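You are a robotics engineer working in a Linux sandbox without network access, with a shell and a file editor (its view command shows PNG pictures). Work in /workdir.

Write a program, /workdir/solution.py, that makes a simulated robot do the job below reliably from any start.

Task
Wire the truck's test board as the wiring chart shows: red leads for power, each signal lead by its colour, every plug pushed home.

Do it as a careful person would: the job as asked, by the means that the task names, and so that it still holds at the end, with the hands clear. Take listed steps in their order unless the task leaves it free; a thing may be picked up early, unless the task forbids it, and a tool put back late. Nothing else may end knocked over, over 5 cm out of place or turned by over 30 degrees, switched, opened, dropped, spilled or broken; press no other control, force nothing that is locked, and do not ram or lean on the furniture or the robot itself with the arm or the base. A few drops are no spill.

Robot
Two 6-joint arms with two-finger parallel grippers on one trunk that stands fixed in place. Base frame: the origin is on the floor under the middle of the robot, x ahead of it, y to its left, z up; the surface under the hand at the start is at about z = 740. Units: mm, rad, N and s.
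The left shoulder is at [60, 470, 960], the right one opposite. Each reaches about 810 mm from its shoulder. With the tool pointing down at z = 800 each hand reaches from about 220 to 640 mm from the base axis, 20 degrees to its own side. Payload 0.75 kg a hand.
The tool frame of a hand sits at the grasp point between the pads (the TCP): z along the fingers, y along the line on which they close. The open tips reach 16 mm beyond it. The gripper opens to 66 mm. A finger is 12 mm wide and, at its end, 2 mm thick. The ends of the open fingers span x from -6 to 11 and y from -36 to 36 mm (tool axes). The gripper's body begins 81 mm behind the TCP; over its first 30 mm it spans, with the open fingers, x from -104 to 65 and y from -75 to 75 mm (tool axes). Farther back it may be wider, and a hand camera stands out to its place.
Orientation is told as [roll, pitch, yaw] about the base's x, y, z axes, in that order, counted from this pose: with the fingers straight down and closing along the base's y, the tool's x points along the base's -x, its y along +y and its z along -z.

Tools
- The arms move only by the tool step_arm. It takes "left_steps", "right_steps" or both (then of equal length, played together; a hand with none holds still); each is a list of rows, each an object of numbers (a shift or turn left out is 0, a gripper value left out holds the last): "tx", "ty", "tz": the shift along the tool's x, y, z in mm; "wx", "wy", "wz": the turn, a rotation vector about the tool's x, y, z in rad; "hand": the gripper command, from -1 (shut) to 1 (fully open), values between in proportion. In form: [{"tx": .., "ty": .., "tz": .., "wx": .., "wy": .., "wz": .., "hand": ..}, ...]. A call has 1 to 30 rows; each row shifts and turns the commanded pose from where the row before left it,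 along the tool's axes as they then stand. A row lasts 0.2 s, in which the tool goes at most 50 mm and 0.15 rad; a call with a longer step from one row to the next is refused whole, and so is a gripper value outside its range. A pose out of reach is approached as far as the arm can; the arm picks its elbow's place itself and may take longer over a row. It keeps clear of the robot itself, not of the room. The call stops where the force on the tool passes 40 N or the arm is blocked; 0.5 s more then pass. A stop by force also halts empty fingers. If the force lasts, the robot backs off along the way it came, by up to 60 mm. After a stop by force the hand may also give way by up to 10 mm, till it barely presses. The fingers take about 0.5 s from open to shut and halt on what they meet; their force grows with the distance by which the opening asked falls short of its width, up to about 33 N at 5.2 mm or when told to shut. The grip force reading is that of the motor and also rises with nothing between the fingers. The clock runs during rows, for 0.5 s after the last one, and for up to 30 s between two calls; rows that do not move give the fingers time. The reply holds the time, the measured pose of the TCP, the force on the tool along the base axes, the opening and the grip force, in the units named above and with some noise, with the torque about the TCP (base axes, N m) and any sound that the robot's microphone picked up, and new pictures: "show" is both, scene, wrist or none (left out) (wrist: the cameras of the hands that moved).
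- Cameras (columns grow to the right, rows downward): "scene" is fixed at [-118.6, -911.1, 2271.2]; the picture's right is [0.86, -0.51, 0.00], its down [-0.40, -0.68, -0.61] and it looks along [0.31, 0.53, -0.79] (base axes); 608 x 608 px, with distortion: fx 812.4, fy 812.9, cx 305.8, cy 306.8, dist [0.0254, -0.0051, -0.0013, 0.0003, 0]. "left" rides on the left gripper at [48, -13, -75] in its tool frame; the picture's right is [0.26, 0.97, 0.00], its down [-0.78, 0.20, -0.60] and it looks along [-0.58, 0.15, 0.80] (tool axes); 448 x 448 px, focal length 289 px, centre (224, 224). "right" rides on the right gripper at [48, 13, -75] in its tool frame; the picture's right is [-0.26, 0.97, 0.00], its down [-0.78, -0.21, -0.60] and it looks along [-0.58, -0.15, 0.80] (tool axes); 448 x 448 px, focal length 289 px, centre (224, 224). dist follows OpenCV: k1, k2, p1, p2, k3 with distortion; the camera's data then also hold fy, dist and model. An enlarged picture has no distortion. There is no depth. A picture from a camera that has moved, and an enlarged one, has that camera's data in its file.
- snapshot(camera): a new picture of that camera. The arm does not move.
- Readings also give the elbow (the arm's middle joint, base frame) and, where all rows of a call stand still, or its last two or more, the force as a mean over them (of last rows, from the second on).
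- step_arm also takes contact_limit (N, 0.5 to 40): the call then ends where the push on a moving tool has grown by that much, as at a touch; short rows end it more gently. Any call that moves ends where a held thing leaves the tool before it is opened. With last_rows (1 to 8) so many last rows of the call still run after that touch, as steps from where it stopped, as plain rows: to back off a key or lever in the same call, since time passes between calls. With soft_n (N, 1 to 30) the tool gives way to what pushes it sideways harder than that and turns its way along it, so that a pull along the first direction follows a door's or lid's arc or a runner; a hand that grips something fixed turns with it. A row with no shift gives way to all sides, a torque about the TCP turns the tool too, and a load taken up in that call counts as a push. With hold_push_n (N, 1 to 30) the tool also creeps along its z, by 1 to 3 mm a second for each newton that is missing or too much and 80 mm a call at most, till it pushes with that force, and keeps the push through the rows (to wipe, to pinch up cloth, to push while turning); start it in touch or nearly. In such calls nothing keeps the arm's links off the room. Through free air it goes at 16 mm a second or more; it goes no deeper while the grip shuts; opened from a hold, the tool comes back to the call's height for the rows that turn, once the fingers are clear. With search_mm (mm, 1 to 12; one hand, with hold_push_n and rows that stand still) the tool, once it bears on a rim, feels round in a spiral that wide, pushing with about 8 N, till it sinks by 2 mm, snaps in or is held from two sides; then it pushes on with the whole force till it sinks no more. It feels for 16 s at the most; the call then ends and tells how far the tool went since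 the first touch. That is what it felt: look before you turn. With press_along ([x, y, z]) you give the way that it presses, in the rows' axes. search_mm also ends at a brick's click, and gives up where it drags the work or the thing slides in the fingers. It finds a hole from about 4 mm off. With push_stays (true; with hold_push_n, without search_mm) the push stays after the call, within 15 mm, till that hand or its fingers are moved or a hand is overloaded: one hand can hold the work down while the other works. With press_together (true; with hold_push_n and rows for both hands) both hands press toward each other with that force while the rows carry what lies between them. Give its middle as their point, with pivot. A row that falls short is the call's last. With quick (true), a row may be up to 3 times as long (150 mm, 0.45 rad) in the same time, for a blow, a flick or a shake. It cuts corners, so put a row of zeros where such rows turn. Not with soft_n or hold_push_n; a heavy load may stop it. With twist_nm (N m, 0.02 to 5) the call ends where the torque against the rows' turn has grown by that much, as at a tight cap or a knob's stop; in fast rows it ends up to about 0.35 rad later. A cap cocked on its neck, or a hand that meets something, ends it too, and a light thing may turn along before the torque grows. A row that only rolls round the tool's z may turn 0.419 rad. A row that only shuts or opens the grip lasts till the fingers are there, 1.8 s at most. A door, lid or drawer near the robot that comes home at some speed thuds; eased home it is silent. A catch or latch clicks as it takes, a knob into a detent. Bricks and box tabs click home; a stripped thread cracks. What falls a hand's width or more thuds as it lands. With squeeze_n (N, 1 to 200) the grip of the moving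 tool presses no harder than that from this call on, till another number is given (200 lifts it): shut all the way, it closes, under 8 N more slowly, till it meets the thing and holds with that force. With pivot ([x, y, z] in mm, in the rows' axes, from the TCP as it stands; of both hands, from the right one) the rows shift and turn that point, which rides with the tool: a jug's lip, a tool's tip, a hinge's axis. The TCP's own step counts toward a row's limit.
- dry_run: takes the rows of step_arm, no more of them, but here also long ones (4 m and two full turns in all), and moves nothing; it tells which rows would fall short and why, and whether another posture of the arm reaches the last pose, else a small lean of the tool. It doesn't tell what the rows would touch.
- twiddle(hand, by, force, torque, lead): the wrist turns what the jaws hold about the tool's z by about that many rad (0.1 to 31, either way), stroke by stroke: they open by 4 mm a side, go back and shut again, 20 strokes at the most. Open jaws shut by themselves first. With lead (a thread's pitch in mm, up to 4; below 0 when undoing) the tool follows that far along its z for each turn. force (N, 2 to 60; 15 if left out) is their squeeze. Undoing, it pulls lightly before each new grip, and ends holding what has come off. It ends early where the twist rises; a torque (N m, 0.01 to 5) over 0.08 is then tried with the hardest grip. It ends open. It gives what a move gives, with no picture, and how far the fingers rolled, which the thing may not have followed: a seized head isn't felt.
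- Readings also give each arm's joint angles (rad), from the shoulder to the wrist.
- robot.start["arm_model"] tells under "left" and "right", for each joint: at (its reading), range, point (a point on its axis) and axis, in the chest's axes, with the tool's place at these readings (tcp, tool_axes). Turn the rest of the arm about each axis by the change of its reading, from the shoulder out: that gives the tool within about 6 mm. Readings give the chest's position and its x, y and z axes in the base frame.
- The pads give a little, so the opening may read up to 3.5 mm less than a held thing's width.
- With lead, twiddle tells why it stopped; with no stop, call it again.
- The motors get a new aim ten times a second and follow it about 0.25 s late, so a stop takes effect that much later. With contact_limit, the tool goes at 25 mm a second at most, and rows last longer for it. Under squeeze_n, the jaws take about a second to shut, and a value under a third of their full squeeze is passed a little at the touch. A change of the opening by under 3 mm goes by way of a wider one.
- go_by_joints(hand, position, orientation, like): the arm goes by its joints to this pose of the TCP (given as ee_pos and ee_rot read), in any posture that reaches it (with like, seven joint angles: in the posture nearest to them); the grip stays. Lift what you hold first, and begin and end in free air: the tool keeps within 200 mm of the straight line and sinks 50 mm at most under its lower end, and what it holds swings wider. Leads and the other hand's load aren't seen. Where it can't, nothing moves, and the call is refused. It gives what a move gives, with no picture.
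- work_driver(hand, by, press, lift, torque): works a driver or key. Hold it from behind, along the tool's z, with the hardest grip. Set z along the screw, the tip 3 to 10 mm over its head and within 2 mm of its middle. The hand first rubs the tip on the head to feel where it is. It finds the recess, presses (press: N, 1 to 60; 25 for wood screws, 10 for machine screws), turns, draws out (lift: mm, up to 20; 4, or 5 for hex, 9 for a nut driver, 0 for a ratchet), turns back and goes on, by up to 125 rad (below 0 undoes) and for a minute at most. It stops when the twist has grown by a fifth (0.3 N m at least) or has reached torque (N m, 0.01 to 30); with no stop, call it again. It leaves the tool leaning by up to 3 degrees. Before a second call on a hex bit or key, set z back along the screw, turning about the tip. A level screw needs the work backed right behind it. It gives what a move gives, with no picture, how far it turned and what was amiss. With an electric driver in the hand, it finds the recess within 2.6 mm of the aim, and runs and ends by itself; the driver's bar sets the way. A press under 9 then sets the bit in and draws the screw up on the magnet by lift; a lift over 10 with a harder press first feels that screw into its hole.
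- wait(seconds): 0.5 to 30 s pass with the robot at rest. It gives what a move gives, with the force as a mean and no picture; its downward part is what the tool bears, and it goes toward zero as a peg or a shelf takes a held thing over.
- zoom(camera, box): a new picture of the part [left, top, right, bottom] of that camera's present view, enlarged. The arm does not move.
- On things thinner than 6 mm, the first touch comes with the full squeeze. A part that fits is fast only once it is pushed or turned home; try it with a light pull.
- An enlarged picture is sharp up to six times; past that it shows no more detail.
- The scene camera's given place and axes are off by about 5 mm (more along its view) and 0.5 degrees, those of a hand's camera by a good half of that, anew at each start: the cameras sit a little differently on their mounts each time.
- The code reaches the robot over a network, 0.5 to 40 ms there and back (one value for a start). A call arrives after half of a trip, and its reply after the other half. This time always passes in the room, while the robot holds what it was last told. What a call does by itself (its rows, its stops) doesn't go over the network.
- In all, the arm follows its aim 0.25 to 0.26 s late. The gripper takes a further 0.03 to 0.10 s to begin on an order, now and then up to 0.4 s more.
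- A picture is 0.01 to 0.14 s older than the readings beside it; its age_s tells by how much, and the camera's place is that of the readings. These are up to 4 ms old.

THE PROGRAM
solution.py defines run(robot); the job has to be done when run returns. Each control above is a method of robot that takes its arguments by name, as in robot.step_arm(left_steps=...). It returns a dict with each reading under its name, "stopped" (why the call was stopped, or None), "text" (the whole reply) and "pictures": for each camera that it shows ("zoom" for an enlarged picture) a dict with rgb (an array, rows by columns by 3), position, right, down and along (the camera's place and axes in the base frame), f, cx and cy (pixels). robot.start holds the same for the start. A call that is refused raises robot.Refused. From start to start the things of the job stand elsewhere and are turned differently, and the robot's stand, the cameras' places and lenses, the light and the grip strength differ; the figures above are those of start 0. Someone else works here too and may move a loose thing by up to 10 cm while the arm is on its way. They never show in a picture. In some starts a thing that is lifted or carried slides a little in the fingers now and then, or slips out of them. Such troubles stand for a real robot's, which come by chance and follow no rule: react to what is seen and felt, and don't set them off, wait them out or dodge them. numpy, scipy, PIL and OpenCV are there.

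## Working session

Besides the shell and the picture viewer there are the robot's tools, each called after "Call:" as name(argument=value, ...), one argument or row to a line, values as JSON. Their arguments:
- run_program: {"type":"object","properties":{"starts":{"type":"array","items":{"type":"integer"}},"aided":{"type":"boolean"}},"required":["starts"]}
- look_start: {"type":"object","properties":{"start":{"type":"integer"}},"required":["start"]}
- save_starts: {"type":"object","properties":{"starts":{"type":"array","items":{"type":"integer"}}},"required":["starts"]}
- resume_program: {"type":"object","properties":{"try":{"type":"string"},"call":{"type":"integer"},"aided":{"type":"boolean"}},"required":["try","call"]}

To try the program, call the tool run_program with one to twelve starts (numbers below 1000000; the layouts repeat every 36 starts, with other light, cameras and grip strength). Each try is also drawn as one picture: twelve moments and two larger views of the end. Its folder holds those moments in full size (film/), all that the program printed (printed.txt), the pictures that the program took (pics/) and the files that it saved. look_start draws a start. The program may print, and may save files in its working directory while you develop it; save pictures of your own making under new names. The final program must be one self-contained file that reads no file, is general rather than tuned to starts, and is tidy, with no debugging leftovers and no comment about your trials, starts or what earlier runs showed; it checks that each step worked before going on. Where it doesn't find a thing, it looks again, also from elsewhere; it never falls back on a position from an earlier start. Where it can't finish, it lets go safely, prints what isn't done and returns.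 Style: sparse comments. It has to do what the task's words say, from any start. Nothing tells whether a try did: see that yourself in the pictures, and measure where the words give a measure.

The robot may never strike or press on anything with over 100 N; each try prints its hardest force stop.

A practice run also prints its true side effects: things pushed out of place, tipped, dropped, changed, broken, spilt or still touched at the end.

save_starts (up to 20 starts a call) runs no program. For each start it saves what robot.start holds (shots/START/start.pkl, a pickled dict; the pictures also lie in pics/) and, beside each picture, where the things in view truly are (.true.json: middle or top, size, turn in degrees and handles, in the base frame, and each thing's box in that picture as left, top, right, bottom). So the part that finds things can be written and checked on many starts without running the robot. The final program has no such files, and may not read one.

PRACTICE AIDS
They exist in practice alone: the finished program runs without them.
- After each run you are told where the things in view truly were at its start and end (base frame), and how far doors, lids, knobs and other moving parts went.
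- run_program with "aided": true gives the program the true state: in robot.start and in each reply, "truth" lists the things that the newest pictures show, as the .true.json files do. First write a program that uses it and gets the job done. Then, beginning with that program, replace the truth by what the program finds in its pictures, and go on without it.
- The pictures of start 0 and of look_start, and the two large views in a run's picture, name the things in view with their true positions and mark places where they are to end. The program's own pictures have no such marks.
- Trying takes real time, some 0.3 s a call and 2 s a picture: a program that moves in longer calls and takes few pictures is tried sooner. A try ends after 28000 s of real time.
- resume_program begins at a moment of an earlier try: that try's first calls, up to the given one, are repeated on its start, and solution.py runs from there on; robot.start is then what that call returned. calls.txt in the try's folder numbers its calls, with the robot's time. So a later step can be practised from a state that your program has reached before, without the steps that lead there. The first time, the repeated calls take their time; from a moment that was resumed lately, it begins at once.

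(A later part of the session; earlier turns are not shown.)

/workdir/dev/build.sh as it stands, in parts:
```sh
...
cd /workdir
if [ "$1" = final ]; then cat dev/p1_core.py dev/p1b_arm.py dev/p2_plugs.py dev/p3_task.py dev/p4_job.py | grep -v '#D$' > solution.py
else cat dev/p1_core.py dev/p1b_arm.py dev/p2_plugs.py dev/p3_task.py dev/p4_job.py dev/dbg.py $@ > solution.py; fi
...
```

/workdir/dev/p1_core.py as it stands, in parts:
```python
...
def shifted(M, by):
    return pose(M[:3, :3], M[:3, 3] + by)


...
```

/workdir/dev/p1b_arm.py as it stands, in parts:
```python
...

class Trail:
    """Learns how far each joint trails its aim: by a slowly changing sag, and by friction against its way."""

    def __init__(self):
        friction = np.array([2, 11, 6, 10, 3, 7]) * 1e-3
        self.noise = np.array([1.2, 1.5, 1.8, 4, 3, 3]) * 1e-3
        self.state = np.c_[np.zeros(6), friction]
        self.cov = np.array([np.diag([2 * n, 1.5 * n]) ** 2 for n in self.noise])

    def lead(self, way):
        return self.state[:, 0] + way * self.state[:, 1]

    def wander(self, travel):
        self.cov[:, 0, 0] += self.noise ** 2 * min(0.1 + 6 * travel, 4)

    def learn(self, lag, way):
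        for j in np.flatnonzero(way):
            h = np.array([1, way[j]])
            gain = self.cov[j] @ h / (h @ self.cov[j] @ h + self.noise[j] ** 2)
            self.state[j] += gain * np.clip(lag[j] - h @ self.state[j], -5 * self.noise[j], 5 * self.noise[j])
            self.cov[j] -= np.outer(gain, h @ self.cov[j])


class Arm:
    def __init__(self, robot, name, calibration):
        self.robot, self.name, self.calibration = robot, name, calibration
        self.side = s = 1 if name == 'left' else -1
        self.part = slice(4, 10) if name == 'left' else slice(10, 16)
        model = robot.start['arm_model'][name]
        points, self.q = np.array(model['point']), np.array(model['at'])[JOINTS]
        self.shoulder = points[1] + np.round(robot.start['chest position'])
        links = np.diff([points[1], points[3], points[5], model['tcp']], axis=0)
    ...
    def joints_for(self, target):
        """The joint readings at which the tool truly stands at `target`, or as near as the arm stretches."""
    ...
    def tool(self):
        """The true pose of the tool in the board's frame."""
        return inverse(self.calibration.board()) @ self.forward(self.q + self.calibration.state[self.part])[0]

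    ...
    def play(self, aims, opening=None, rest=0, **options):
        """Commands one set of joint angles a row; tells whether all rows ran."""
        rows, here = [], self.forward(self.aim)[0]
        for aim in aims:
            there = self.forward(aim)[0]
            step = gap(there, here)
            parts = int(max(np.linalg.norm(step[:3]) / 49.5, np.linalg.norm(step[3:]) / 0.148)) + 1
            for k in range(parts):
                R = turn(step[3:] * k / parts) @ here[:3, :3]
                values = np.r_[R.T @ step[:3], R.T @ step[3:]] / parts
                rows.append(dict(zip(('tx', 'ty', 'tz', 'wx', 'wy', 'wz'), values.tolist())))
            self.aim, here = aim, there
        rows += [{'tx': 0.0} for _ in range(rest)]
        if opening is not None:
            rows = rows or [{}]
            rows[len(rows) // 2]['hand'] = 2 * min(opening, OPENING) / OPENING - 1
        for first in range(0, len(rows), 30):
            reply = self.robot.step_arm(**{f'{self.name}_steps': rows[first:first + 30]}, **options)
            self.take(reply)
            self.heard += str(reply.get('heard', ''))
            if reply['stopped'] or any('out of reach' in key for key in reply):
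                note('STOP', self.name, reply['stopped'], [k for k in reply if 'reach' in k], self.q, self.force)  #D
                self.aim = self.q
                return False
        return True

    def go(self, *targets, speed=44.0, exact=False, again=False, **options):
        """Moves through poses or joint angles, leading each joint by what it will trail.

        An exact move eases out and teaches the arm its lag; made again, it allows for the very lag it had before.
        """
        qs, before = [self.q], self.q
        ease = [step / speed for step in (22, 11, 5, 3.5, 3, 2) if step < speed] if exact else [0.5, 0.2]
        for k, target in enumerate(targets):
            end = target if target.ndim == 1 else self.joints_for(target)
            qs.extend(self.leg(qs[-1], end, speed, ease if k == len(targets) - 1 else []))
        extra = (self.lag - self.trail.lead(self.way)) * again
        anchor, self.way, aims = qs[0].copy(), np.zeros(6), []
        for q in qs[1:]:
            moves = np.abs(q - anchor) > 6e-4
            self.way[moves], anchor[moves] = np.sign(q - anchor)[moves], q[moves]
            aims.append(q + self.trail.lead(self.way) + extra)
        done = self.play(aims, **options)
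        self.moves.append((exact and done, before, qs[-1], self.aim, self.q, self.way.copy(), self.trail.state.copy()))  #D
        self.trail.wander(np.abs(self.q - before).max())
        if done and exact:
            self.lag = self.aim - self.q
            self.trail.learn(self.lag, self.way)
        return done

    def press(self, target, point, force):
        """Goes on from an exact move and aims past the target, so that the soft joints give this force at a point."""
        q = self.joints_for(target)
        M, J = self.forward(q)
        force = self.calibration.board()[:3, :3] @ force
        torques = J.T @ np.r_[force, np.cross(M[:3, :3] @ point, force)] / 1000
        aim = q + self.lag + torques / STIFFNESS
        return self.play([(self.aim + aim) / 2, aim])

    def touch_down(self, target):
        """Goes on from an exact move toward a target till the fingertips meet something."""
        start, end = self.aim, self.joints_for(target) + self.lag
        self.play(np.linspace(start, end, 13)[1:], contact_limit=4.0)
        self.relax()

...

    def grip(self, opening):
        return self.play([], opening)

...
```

View /workdir/out/m.png

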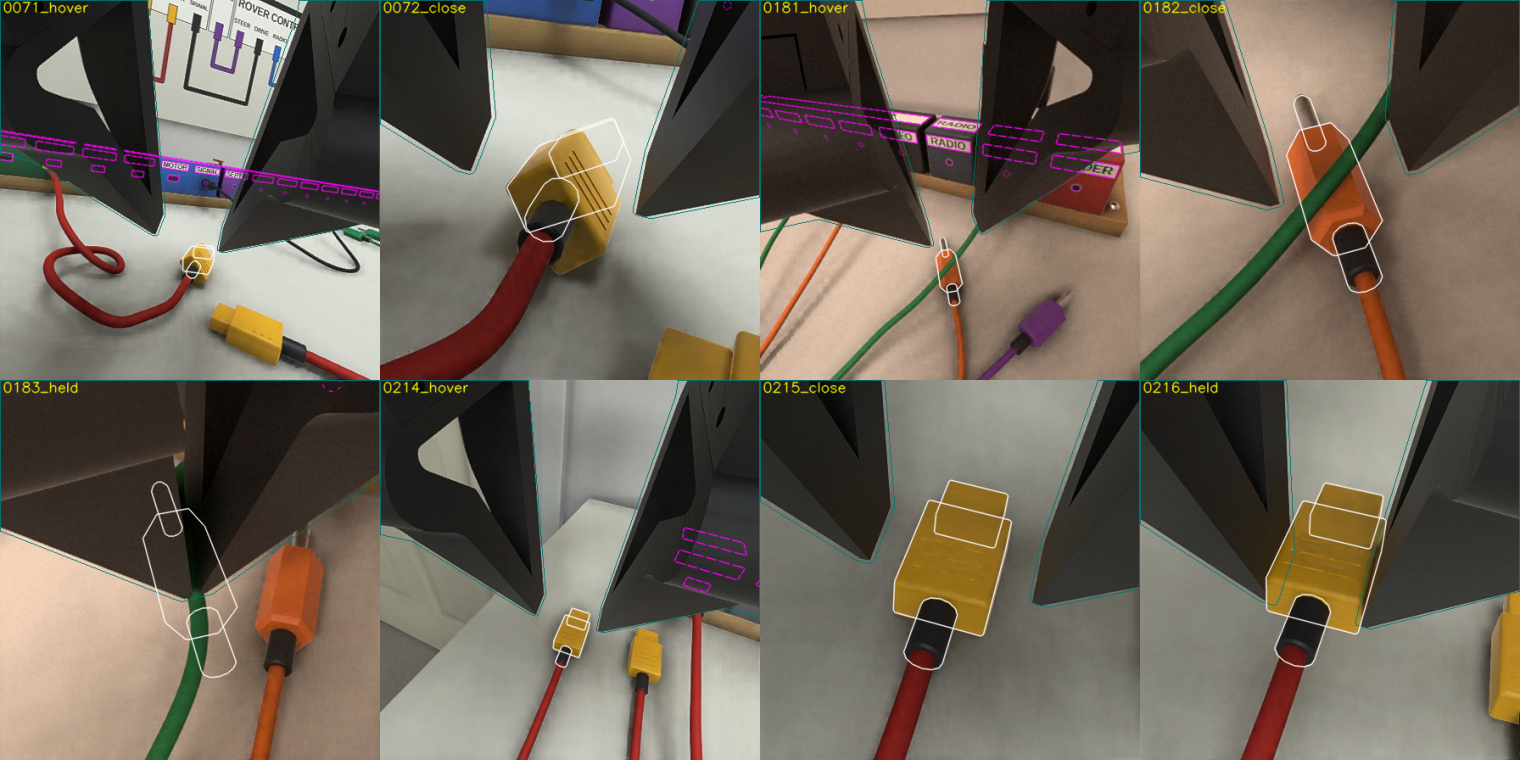

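```bash
cd /workdir; for s in 13 1; do grep "PLAN shift\| hover \| PLAN " runs/020_start$s/notes.txt | sed 's/  */ /g; s/\[ /[/g' | awk '$1<1250' | grep -v hover | cut -c1-110 | grep -v "yellow 8 \[-1[0-9][0-9]\|for yellow 8" ; echo; done | awk '{ $2=""; $3=""; print}' | cut -c1-100 | head -60
```

```text
23   shift yellow [-149.3 58.7] for yellow 6 1 ('right', 154) to [-230. 30. 0.9]
60   yellow 6 [-92. 148.] 0 deg cost 0.0 left lean 50 [-0.7 -0. -1.4]
134   yellow 8 [-72. 52.] -30 deg cost 7.0 right lean 35 [0. 0. 0.]
184   shift yellow [-137.1 196.8] for yellow 5 1 ('left', 154) to [-180. 110. 0.]
220   yellow 5 [-44. 190.] 0 deg cost 0.0 left lean 35 [-0. -0. -0.]
260   yellow 1 [-28. 228.] 20 deg cost 0.4 left lean 30 [-0. -0. -0.]
297   yellow 7 [-188. 148.] 0 deg cost 0.3 right lean 50 [1.4 0. 2.9]
333   shift yellow [-163.5 51.2] for yellow 9 1 ('right', 284) to [-70. 10. -0.3]
364   yellow 9 [-66. 0.] -30 deg cost 0.0 right lean 30 [0. 0. 0.]
396   yellow 3 [-84. 382.] 20 deg cost 0.0 left lean 30 [-0. -0. -0.]
438   yellow 0 [-88. 420.] 60 deg cost 0.0 left lean 25 [-0. -0. -0.]
473   shift purple [-165.7 -402.5] for orange 16 1 ('right', 154) to [-170. -110. 0.3]
511   shift black [-147.5 -193.1] for green 18 1 ('right', 154) to [-170. 150. 0.]
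550   green 18 [-40. -212.] 0 deg cost 0.0 right lean 15 [0. 0. 0.]
584   green 15 [-40. -172.] 40 deg cost 2.7 right lean 20 [0. 0. 0.]
617   orange 16 [-204. -260.] 30 deg cost 2.1 right lean 5 [0. 0. 0.]
653   orange 19 [-182. -316.] -80 deg cost 0.0 right lean 20 [0. 0. 0.]
690   shift blue [-47.4 -31.4] for purple 11 1 ('right', 144) to [-90. -190. 0.3]
712   shift blue [-44.5 -32.1] for purple 11 1 ('right', 154) to [-130. -210. 0.3]
733   shift purple [-194.4 -100.9] for blue 14 1 ('right', 154) to [-220. -100. 0.9]
764   blue 14 [-28. -40.] -20 deg cost 0.4 right lean 25 [0. 0. 0.]
800   blue 17 [-42. -84.] 40 deg cost 2.4 right lean 20 [0. 0. 0.]
836   purple 12 [-204. -128.] 60 deg cost 1.6 right lean 10 [0. 0. 0.]
888   purple 11 [-234. -88.] 130 deg cost 0.0 right lean 30 [0. 0. 0.]
925   shift black [-229.3 172.3] for black 10 1 ('right', 154) to [-90. -160. 0.]
952   shift yellow [-221.7 -14.8] for yellow 4 1 ('right', 154) to [-180. 220. -0.3]
994   yellow 4 [-186. 220.] -10 deg cost 0.1 left lean 25 [-0. -0. -0.]
1034   yellow 2 [-152. 296.] 70 deg cost 0.0 left lean 30 [-0. -0. -0.]
1068   shift black [-206.9 128. ] for black 10 1 ('right', 144) to [-120. -60. 0.]
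1098   shift black [-226.8 166.5] for black 10 1 ('right', 144) to [-180. -150. -0.3]
1128   shift black [-214.8 126.2] for black 10 1 ('right', 144) to [-90. -60. 0.]
1168   black 10 [-166. -44.] -20 deg cost 0.0 right lean 30 [0. 0. 0.]
1205   black 13 [-152. -88.] 0 deg cost 0.5 right lean 20 [0. 0. 0.]
  
23   yellow 3 [-52. 280.] 20 deg cost 0.0 left lean 25 [-0. -0. -0.]
61   yellow 0 [-38. 332.] 20 deg cost 0.0 left lean 15 [-0. -0. -0.]
95   black 10 [-46. -56.] 40 deg cost 0.8 right lean 25 [0. 0. 0.]
137   black 13 [-22. -90.] 20 deg cost 0.2 right lean 25 [0. 0. 0.]
169   yellow 6 [-152. 230.] 0 deg cost 0.2 left lean 35 [-0. -0. -0.]
247   yellow 2 [-40. 224.] -10 deg cost 0.0 left lean 20 [-0. -0. -0.]
278   yellow 4 [-48. 184.] -40 deg cost 0.4 left lean 20 [-0. -0. -0.]
615   green 18 [-78. -234.] 0 deg cost 0.2 right lean 15 [0. 0. 0.]
652   green 15 [-78. -194.] 40 deg cost 0.6 right lean 15 [0. 0. 0.]
818   yellow 8 [-96. 44.] 10 deg cost 2.2 left lean 45 [-0. -0. -0.]
840   yellow 8 [-98. 46.] 10 deg cost 1.8 left lean 45 [-0. -0. -0.]
882   yellow 8 [-98. 50.] 10 deg cost 1.2 left lean 45 [-0. -0. -0.]
952   orange 16 [-86. -308.] 30 deg cost 1.2 right lean 15 [0. 0. 0.]
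987   orange 19 [-64. -342.] 40 deg cost 0.2 right lean 15 [0. 0. 0.]
1006   orange 19 [-42. -358.] 0 deg cost 2.0 right lean 15 [0. 0. 0.]
1069   yellow 7 [-256. 84.] 50 deg cost 0.0 left lean 30 [-0. -0. -0.]
1116   shift yellow [-162.2 31.9] for yellow 9 1 ('left', 244) to [-130. 10. -0.3]
1150   yellow 9 [-168. 14.] -60 deg cost 1.6 right lean 25 [0. 0. 0.]
1192   yellow 1 [-48. 458.] 10 deg cost 1.3 left lean 15 [-0. -0. -0.]
1241   blue 14 [-244. -238.] 10 deg cost 2.7 right lean 5 [0. 0. 0.]
  
```

```bash
cd /workdir; cat > /tmp/ed1.py <<'E'
import re
def sub(path, old, new):
    s=open(path).read(); assert s.count(old)==1,(path,old[:60],s.count(old)); open(path,'w').write(s.replace(old,new))
def between(path, a, b, new):
    s=open(path).read(); i=s.index(a); j=s.index(b,i); open(path,'w').write(s[:i]+new+s[j:])
A='dev/p1b_arm.py'
between(A,'class Trail:','class Arm:','''class Trail:
    """Learns each joint's friction, and how far the robot's own aim has strayed from the one reckoned here."""

    def __init__(self):
        self.friction = np.array([2, 11, 6, 5, 4, 4]) * 1e-3
        self.noise = np.array([1.2, 1.8, 3, 4, 3, 4]) * 1e-3
        self.cov = np.array([np.diag([3 * n, n]) ** 2 for n in self.noise])

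    def wander(self, amount):
        self.cov[:, 0, 0] += self.noise ** 2 * amount

    def learn(self, lag, way, exact):
        """Returns the stray of the aim."""
        stray = np.zeros(6)
        for j in np.flatnonzero(way):
            h = np.array([1, way[j]])
            variance = h @ self.cov[j] @ h + (self.noise[j] + (0 if exact else self.friction[j])) ** 2
            gain = self.cov[j] @ h / variance
            miss = np.clip(lag[j] - way[j] * self.friction[j], -4 * variance ** 0.5, 4 * variance ** 0.5)
            stray[j], self.friction[j] = gain[0] * miss, max(self.friction[j] + exact * gain[1] * miss, 0)
            self.cov[j] -= np.outer(gain, h @ self.cov[j])
        return stray


''')
sub(A,"""                self.aim = self.q
                return False""","""                self.aim = self.q
                self.trail.wander(60)
                return False""")
sub(A,"""        An exact move eases out and teaches the arm its lag; made again, it allows for the very lag it had before.
""","""        An exact move eases out; made again, it allows for most of the lag that it had before.
""")
sub(A,"extra = (self.lag - self.trail.lead(self.way)) * again","extra = (self.lag - self.way * self.trail.friction) * 0.6 * again")
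sub(A,"aims.append(q + self.trail.lead(self.way) + extra)","aims.append(q + self.way * self.trail.friction + extra)")
between(A,"        self.moves.append(","    def press(","""        self.moves.append((exact and done, before, qs[-1], self.aim, self.q, self.way.copy(), self.trail.friction.copy()))  #D
        self.trail.wander(min(0.1 + 6 * np.abs(self.q - before).max(), 4))
        if done:
            self.aim = self.aim - self.trail.learn(self.aim - self.q, self.way, exact)
        self.lag = self.aim - self.q
        return done

""")
between(A,"    def touch_down(","    def grip(","""    def correct(self, shift):
        \"\"\"Adds a small shift to the aim.\"\"\"
        done = self.play([self.aim + self.joints_for(shifted(self.tool(), shift)) - self.joints_for(self.tool())])
        self.lag = self.aim - self.q
        return done

    def relax(self):
        \"\"\"Takes the push off the joints.\"\"\"
        return self.play([self.q])

""")
E
python3 /tmp/ed1.py; sed -n '/def go(/,/def grip/p' dev/p1b_arm.py
```

```text
    def go(self, *targets, speed=44.0, exact=False, again=False, **options):
        """Moves through poses or joint angles, leading each joint by what it will trail.

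        An exact move eases out; made again, it allows for most of the lag that it had before.
        """
        qs, before = [self.q], self.q
        ease = [step / speed for step in (22, 11, 5, 3.5, 3, 2) if step < speed] if exact else [0.5, 0.2]
        for k, target in enumerate(targets):
            end = target if target.ndim == 1 else self.joints_for(target)
            qs.extend(self.leg(qs[-1], end, speed, ease if k == len(targets) - 1 else []))
        extra = (self.lag - self.way * self.trail.friction) * 0.6 * again
        anchor, self.way, aims = qs[0].copy(), np.zeros(6), []
        for q in qs[1:]:
            moves = np.abs(q - anchor) > 6e-4
            self.way[moves], anchor[moves] = np.sign(q - anchor)[moves], q[moves]
            aims.append(q + self.way * self.trail.friction + extra)
        done = self.play(aims, **options)
        self.moves.append((exact and done, before, qs[-1], self.aim, self.q, self.way.copy(), self.trail.friction.copy()))  #D
        self.trail.wander(min(0.1 + 6 * np.abs(self.q - before).max(), 4))
        if done:
            self.aim = self.aim - self.trail.learn(self.aim - self.q, self.way, exact)
        self.lag = self.aim - self.q
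        return done

    def press(self, target, point, force):
        """Goes on from an exact move and aims past the target, so that the soft joints give this force at a point."""
        q = self.joints_for(target)
        M, J = self.forward(q)
        force = self.calibration.board()[:3, :3] @ force
        torques = J.T @ np.r_[force, np.cross(M[:3, :3] @ point, force)] / 1000
        aim = q + self.lag + torques / STIFFNESS
        return self.play([(self.aim + aim) / 2, aim])

    def correct(self, shift):
        """Adds a small shift to the aim."""
        done = self.play([self.aim + self.joints_for(shifted(self.tool(), shift)) - self.joints_for(self.tool())])
        self.lag = self.aim - self.q
        return done

    def relax(self):
        """Takes the push off the joints."""
        return self.play([self.q])

    def grip(self, opening):
```

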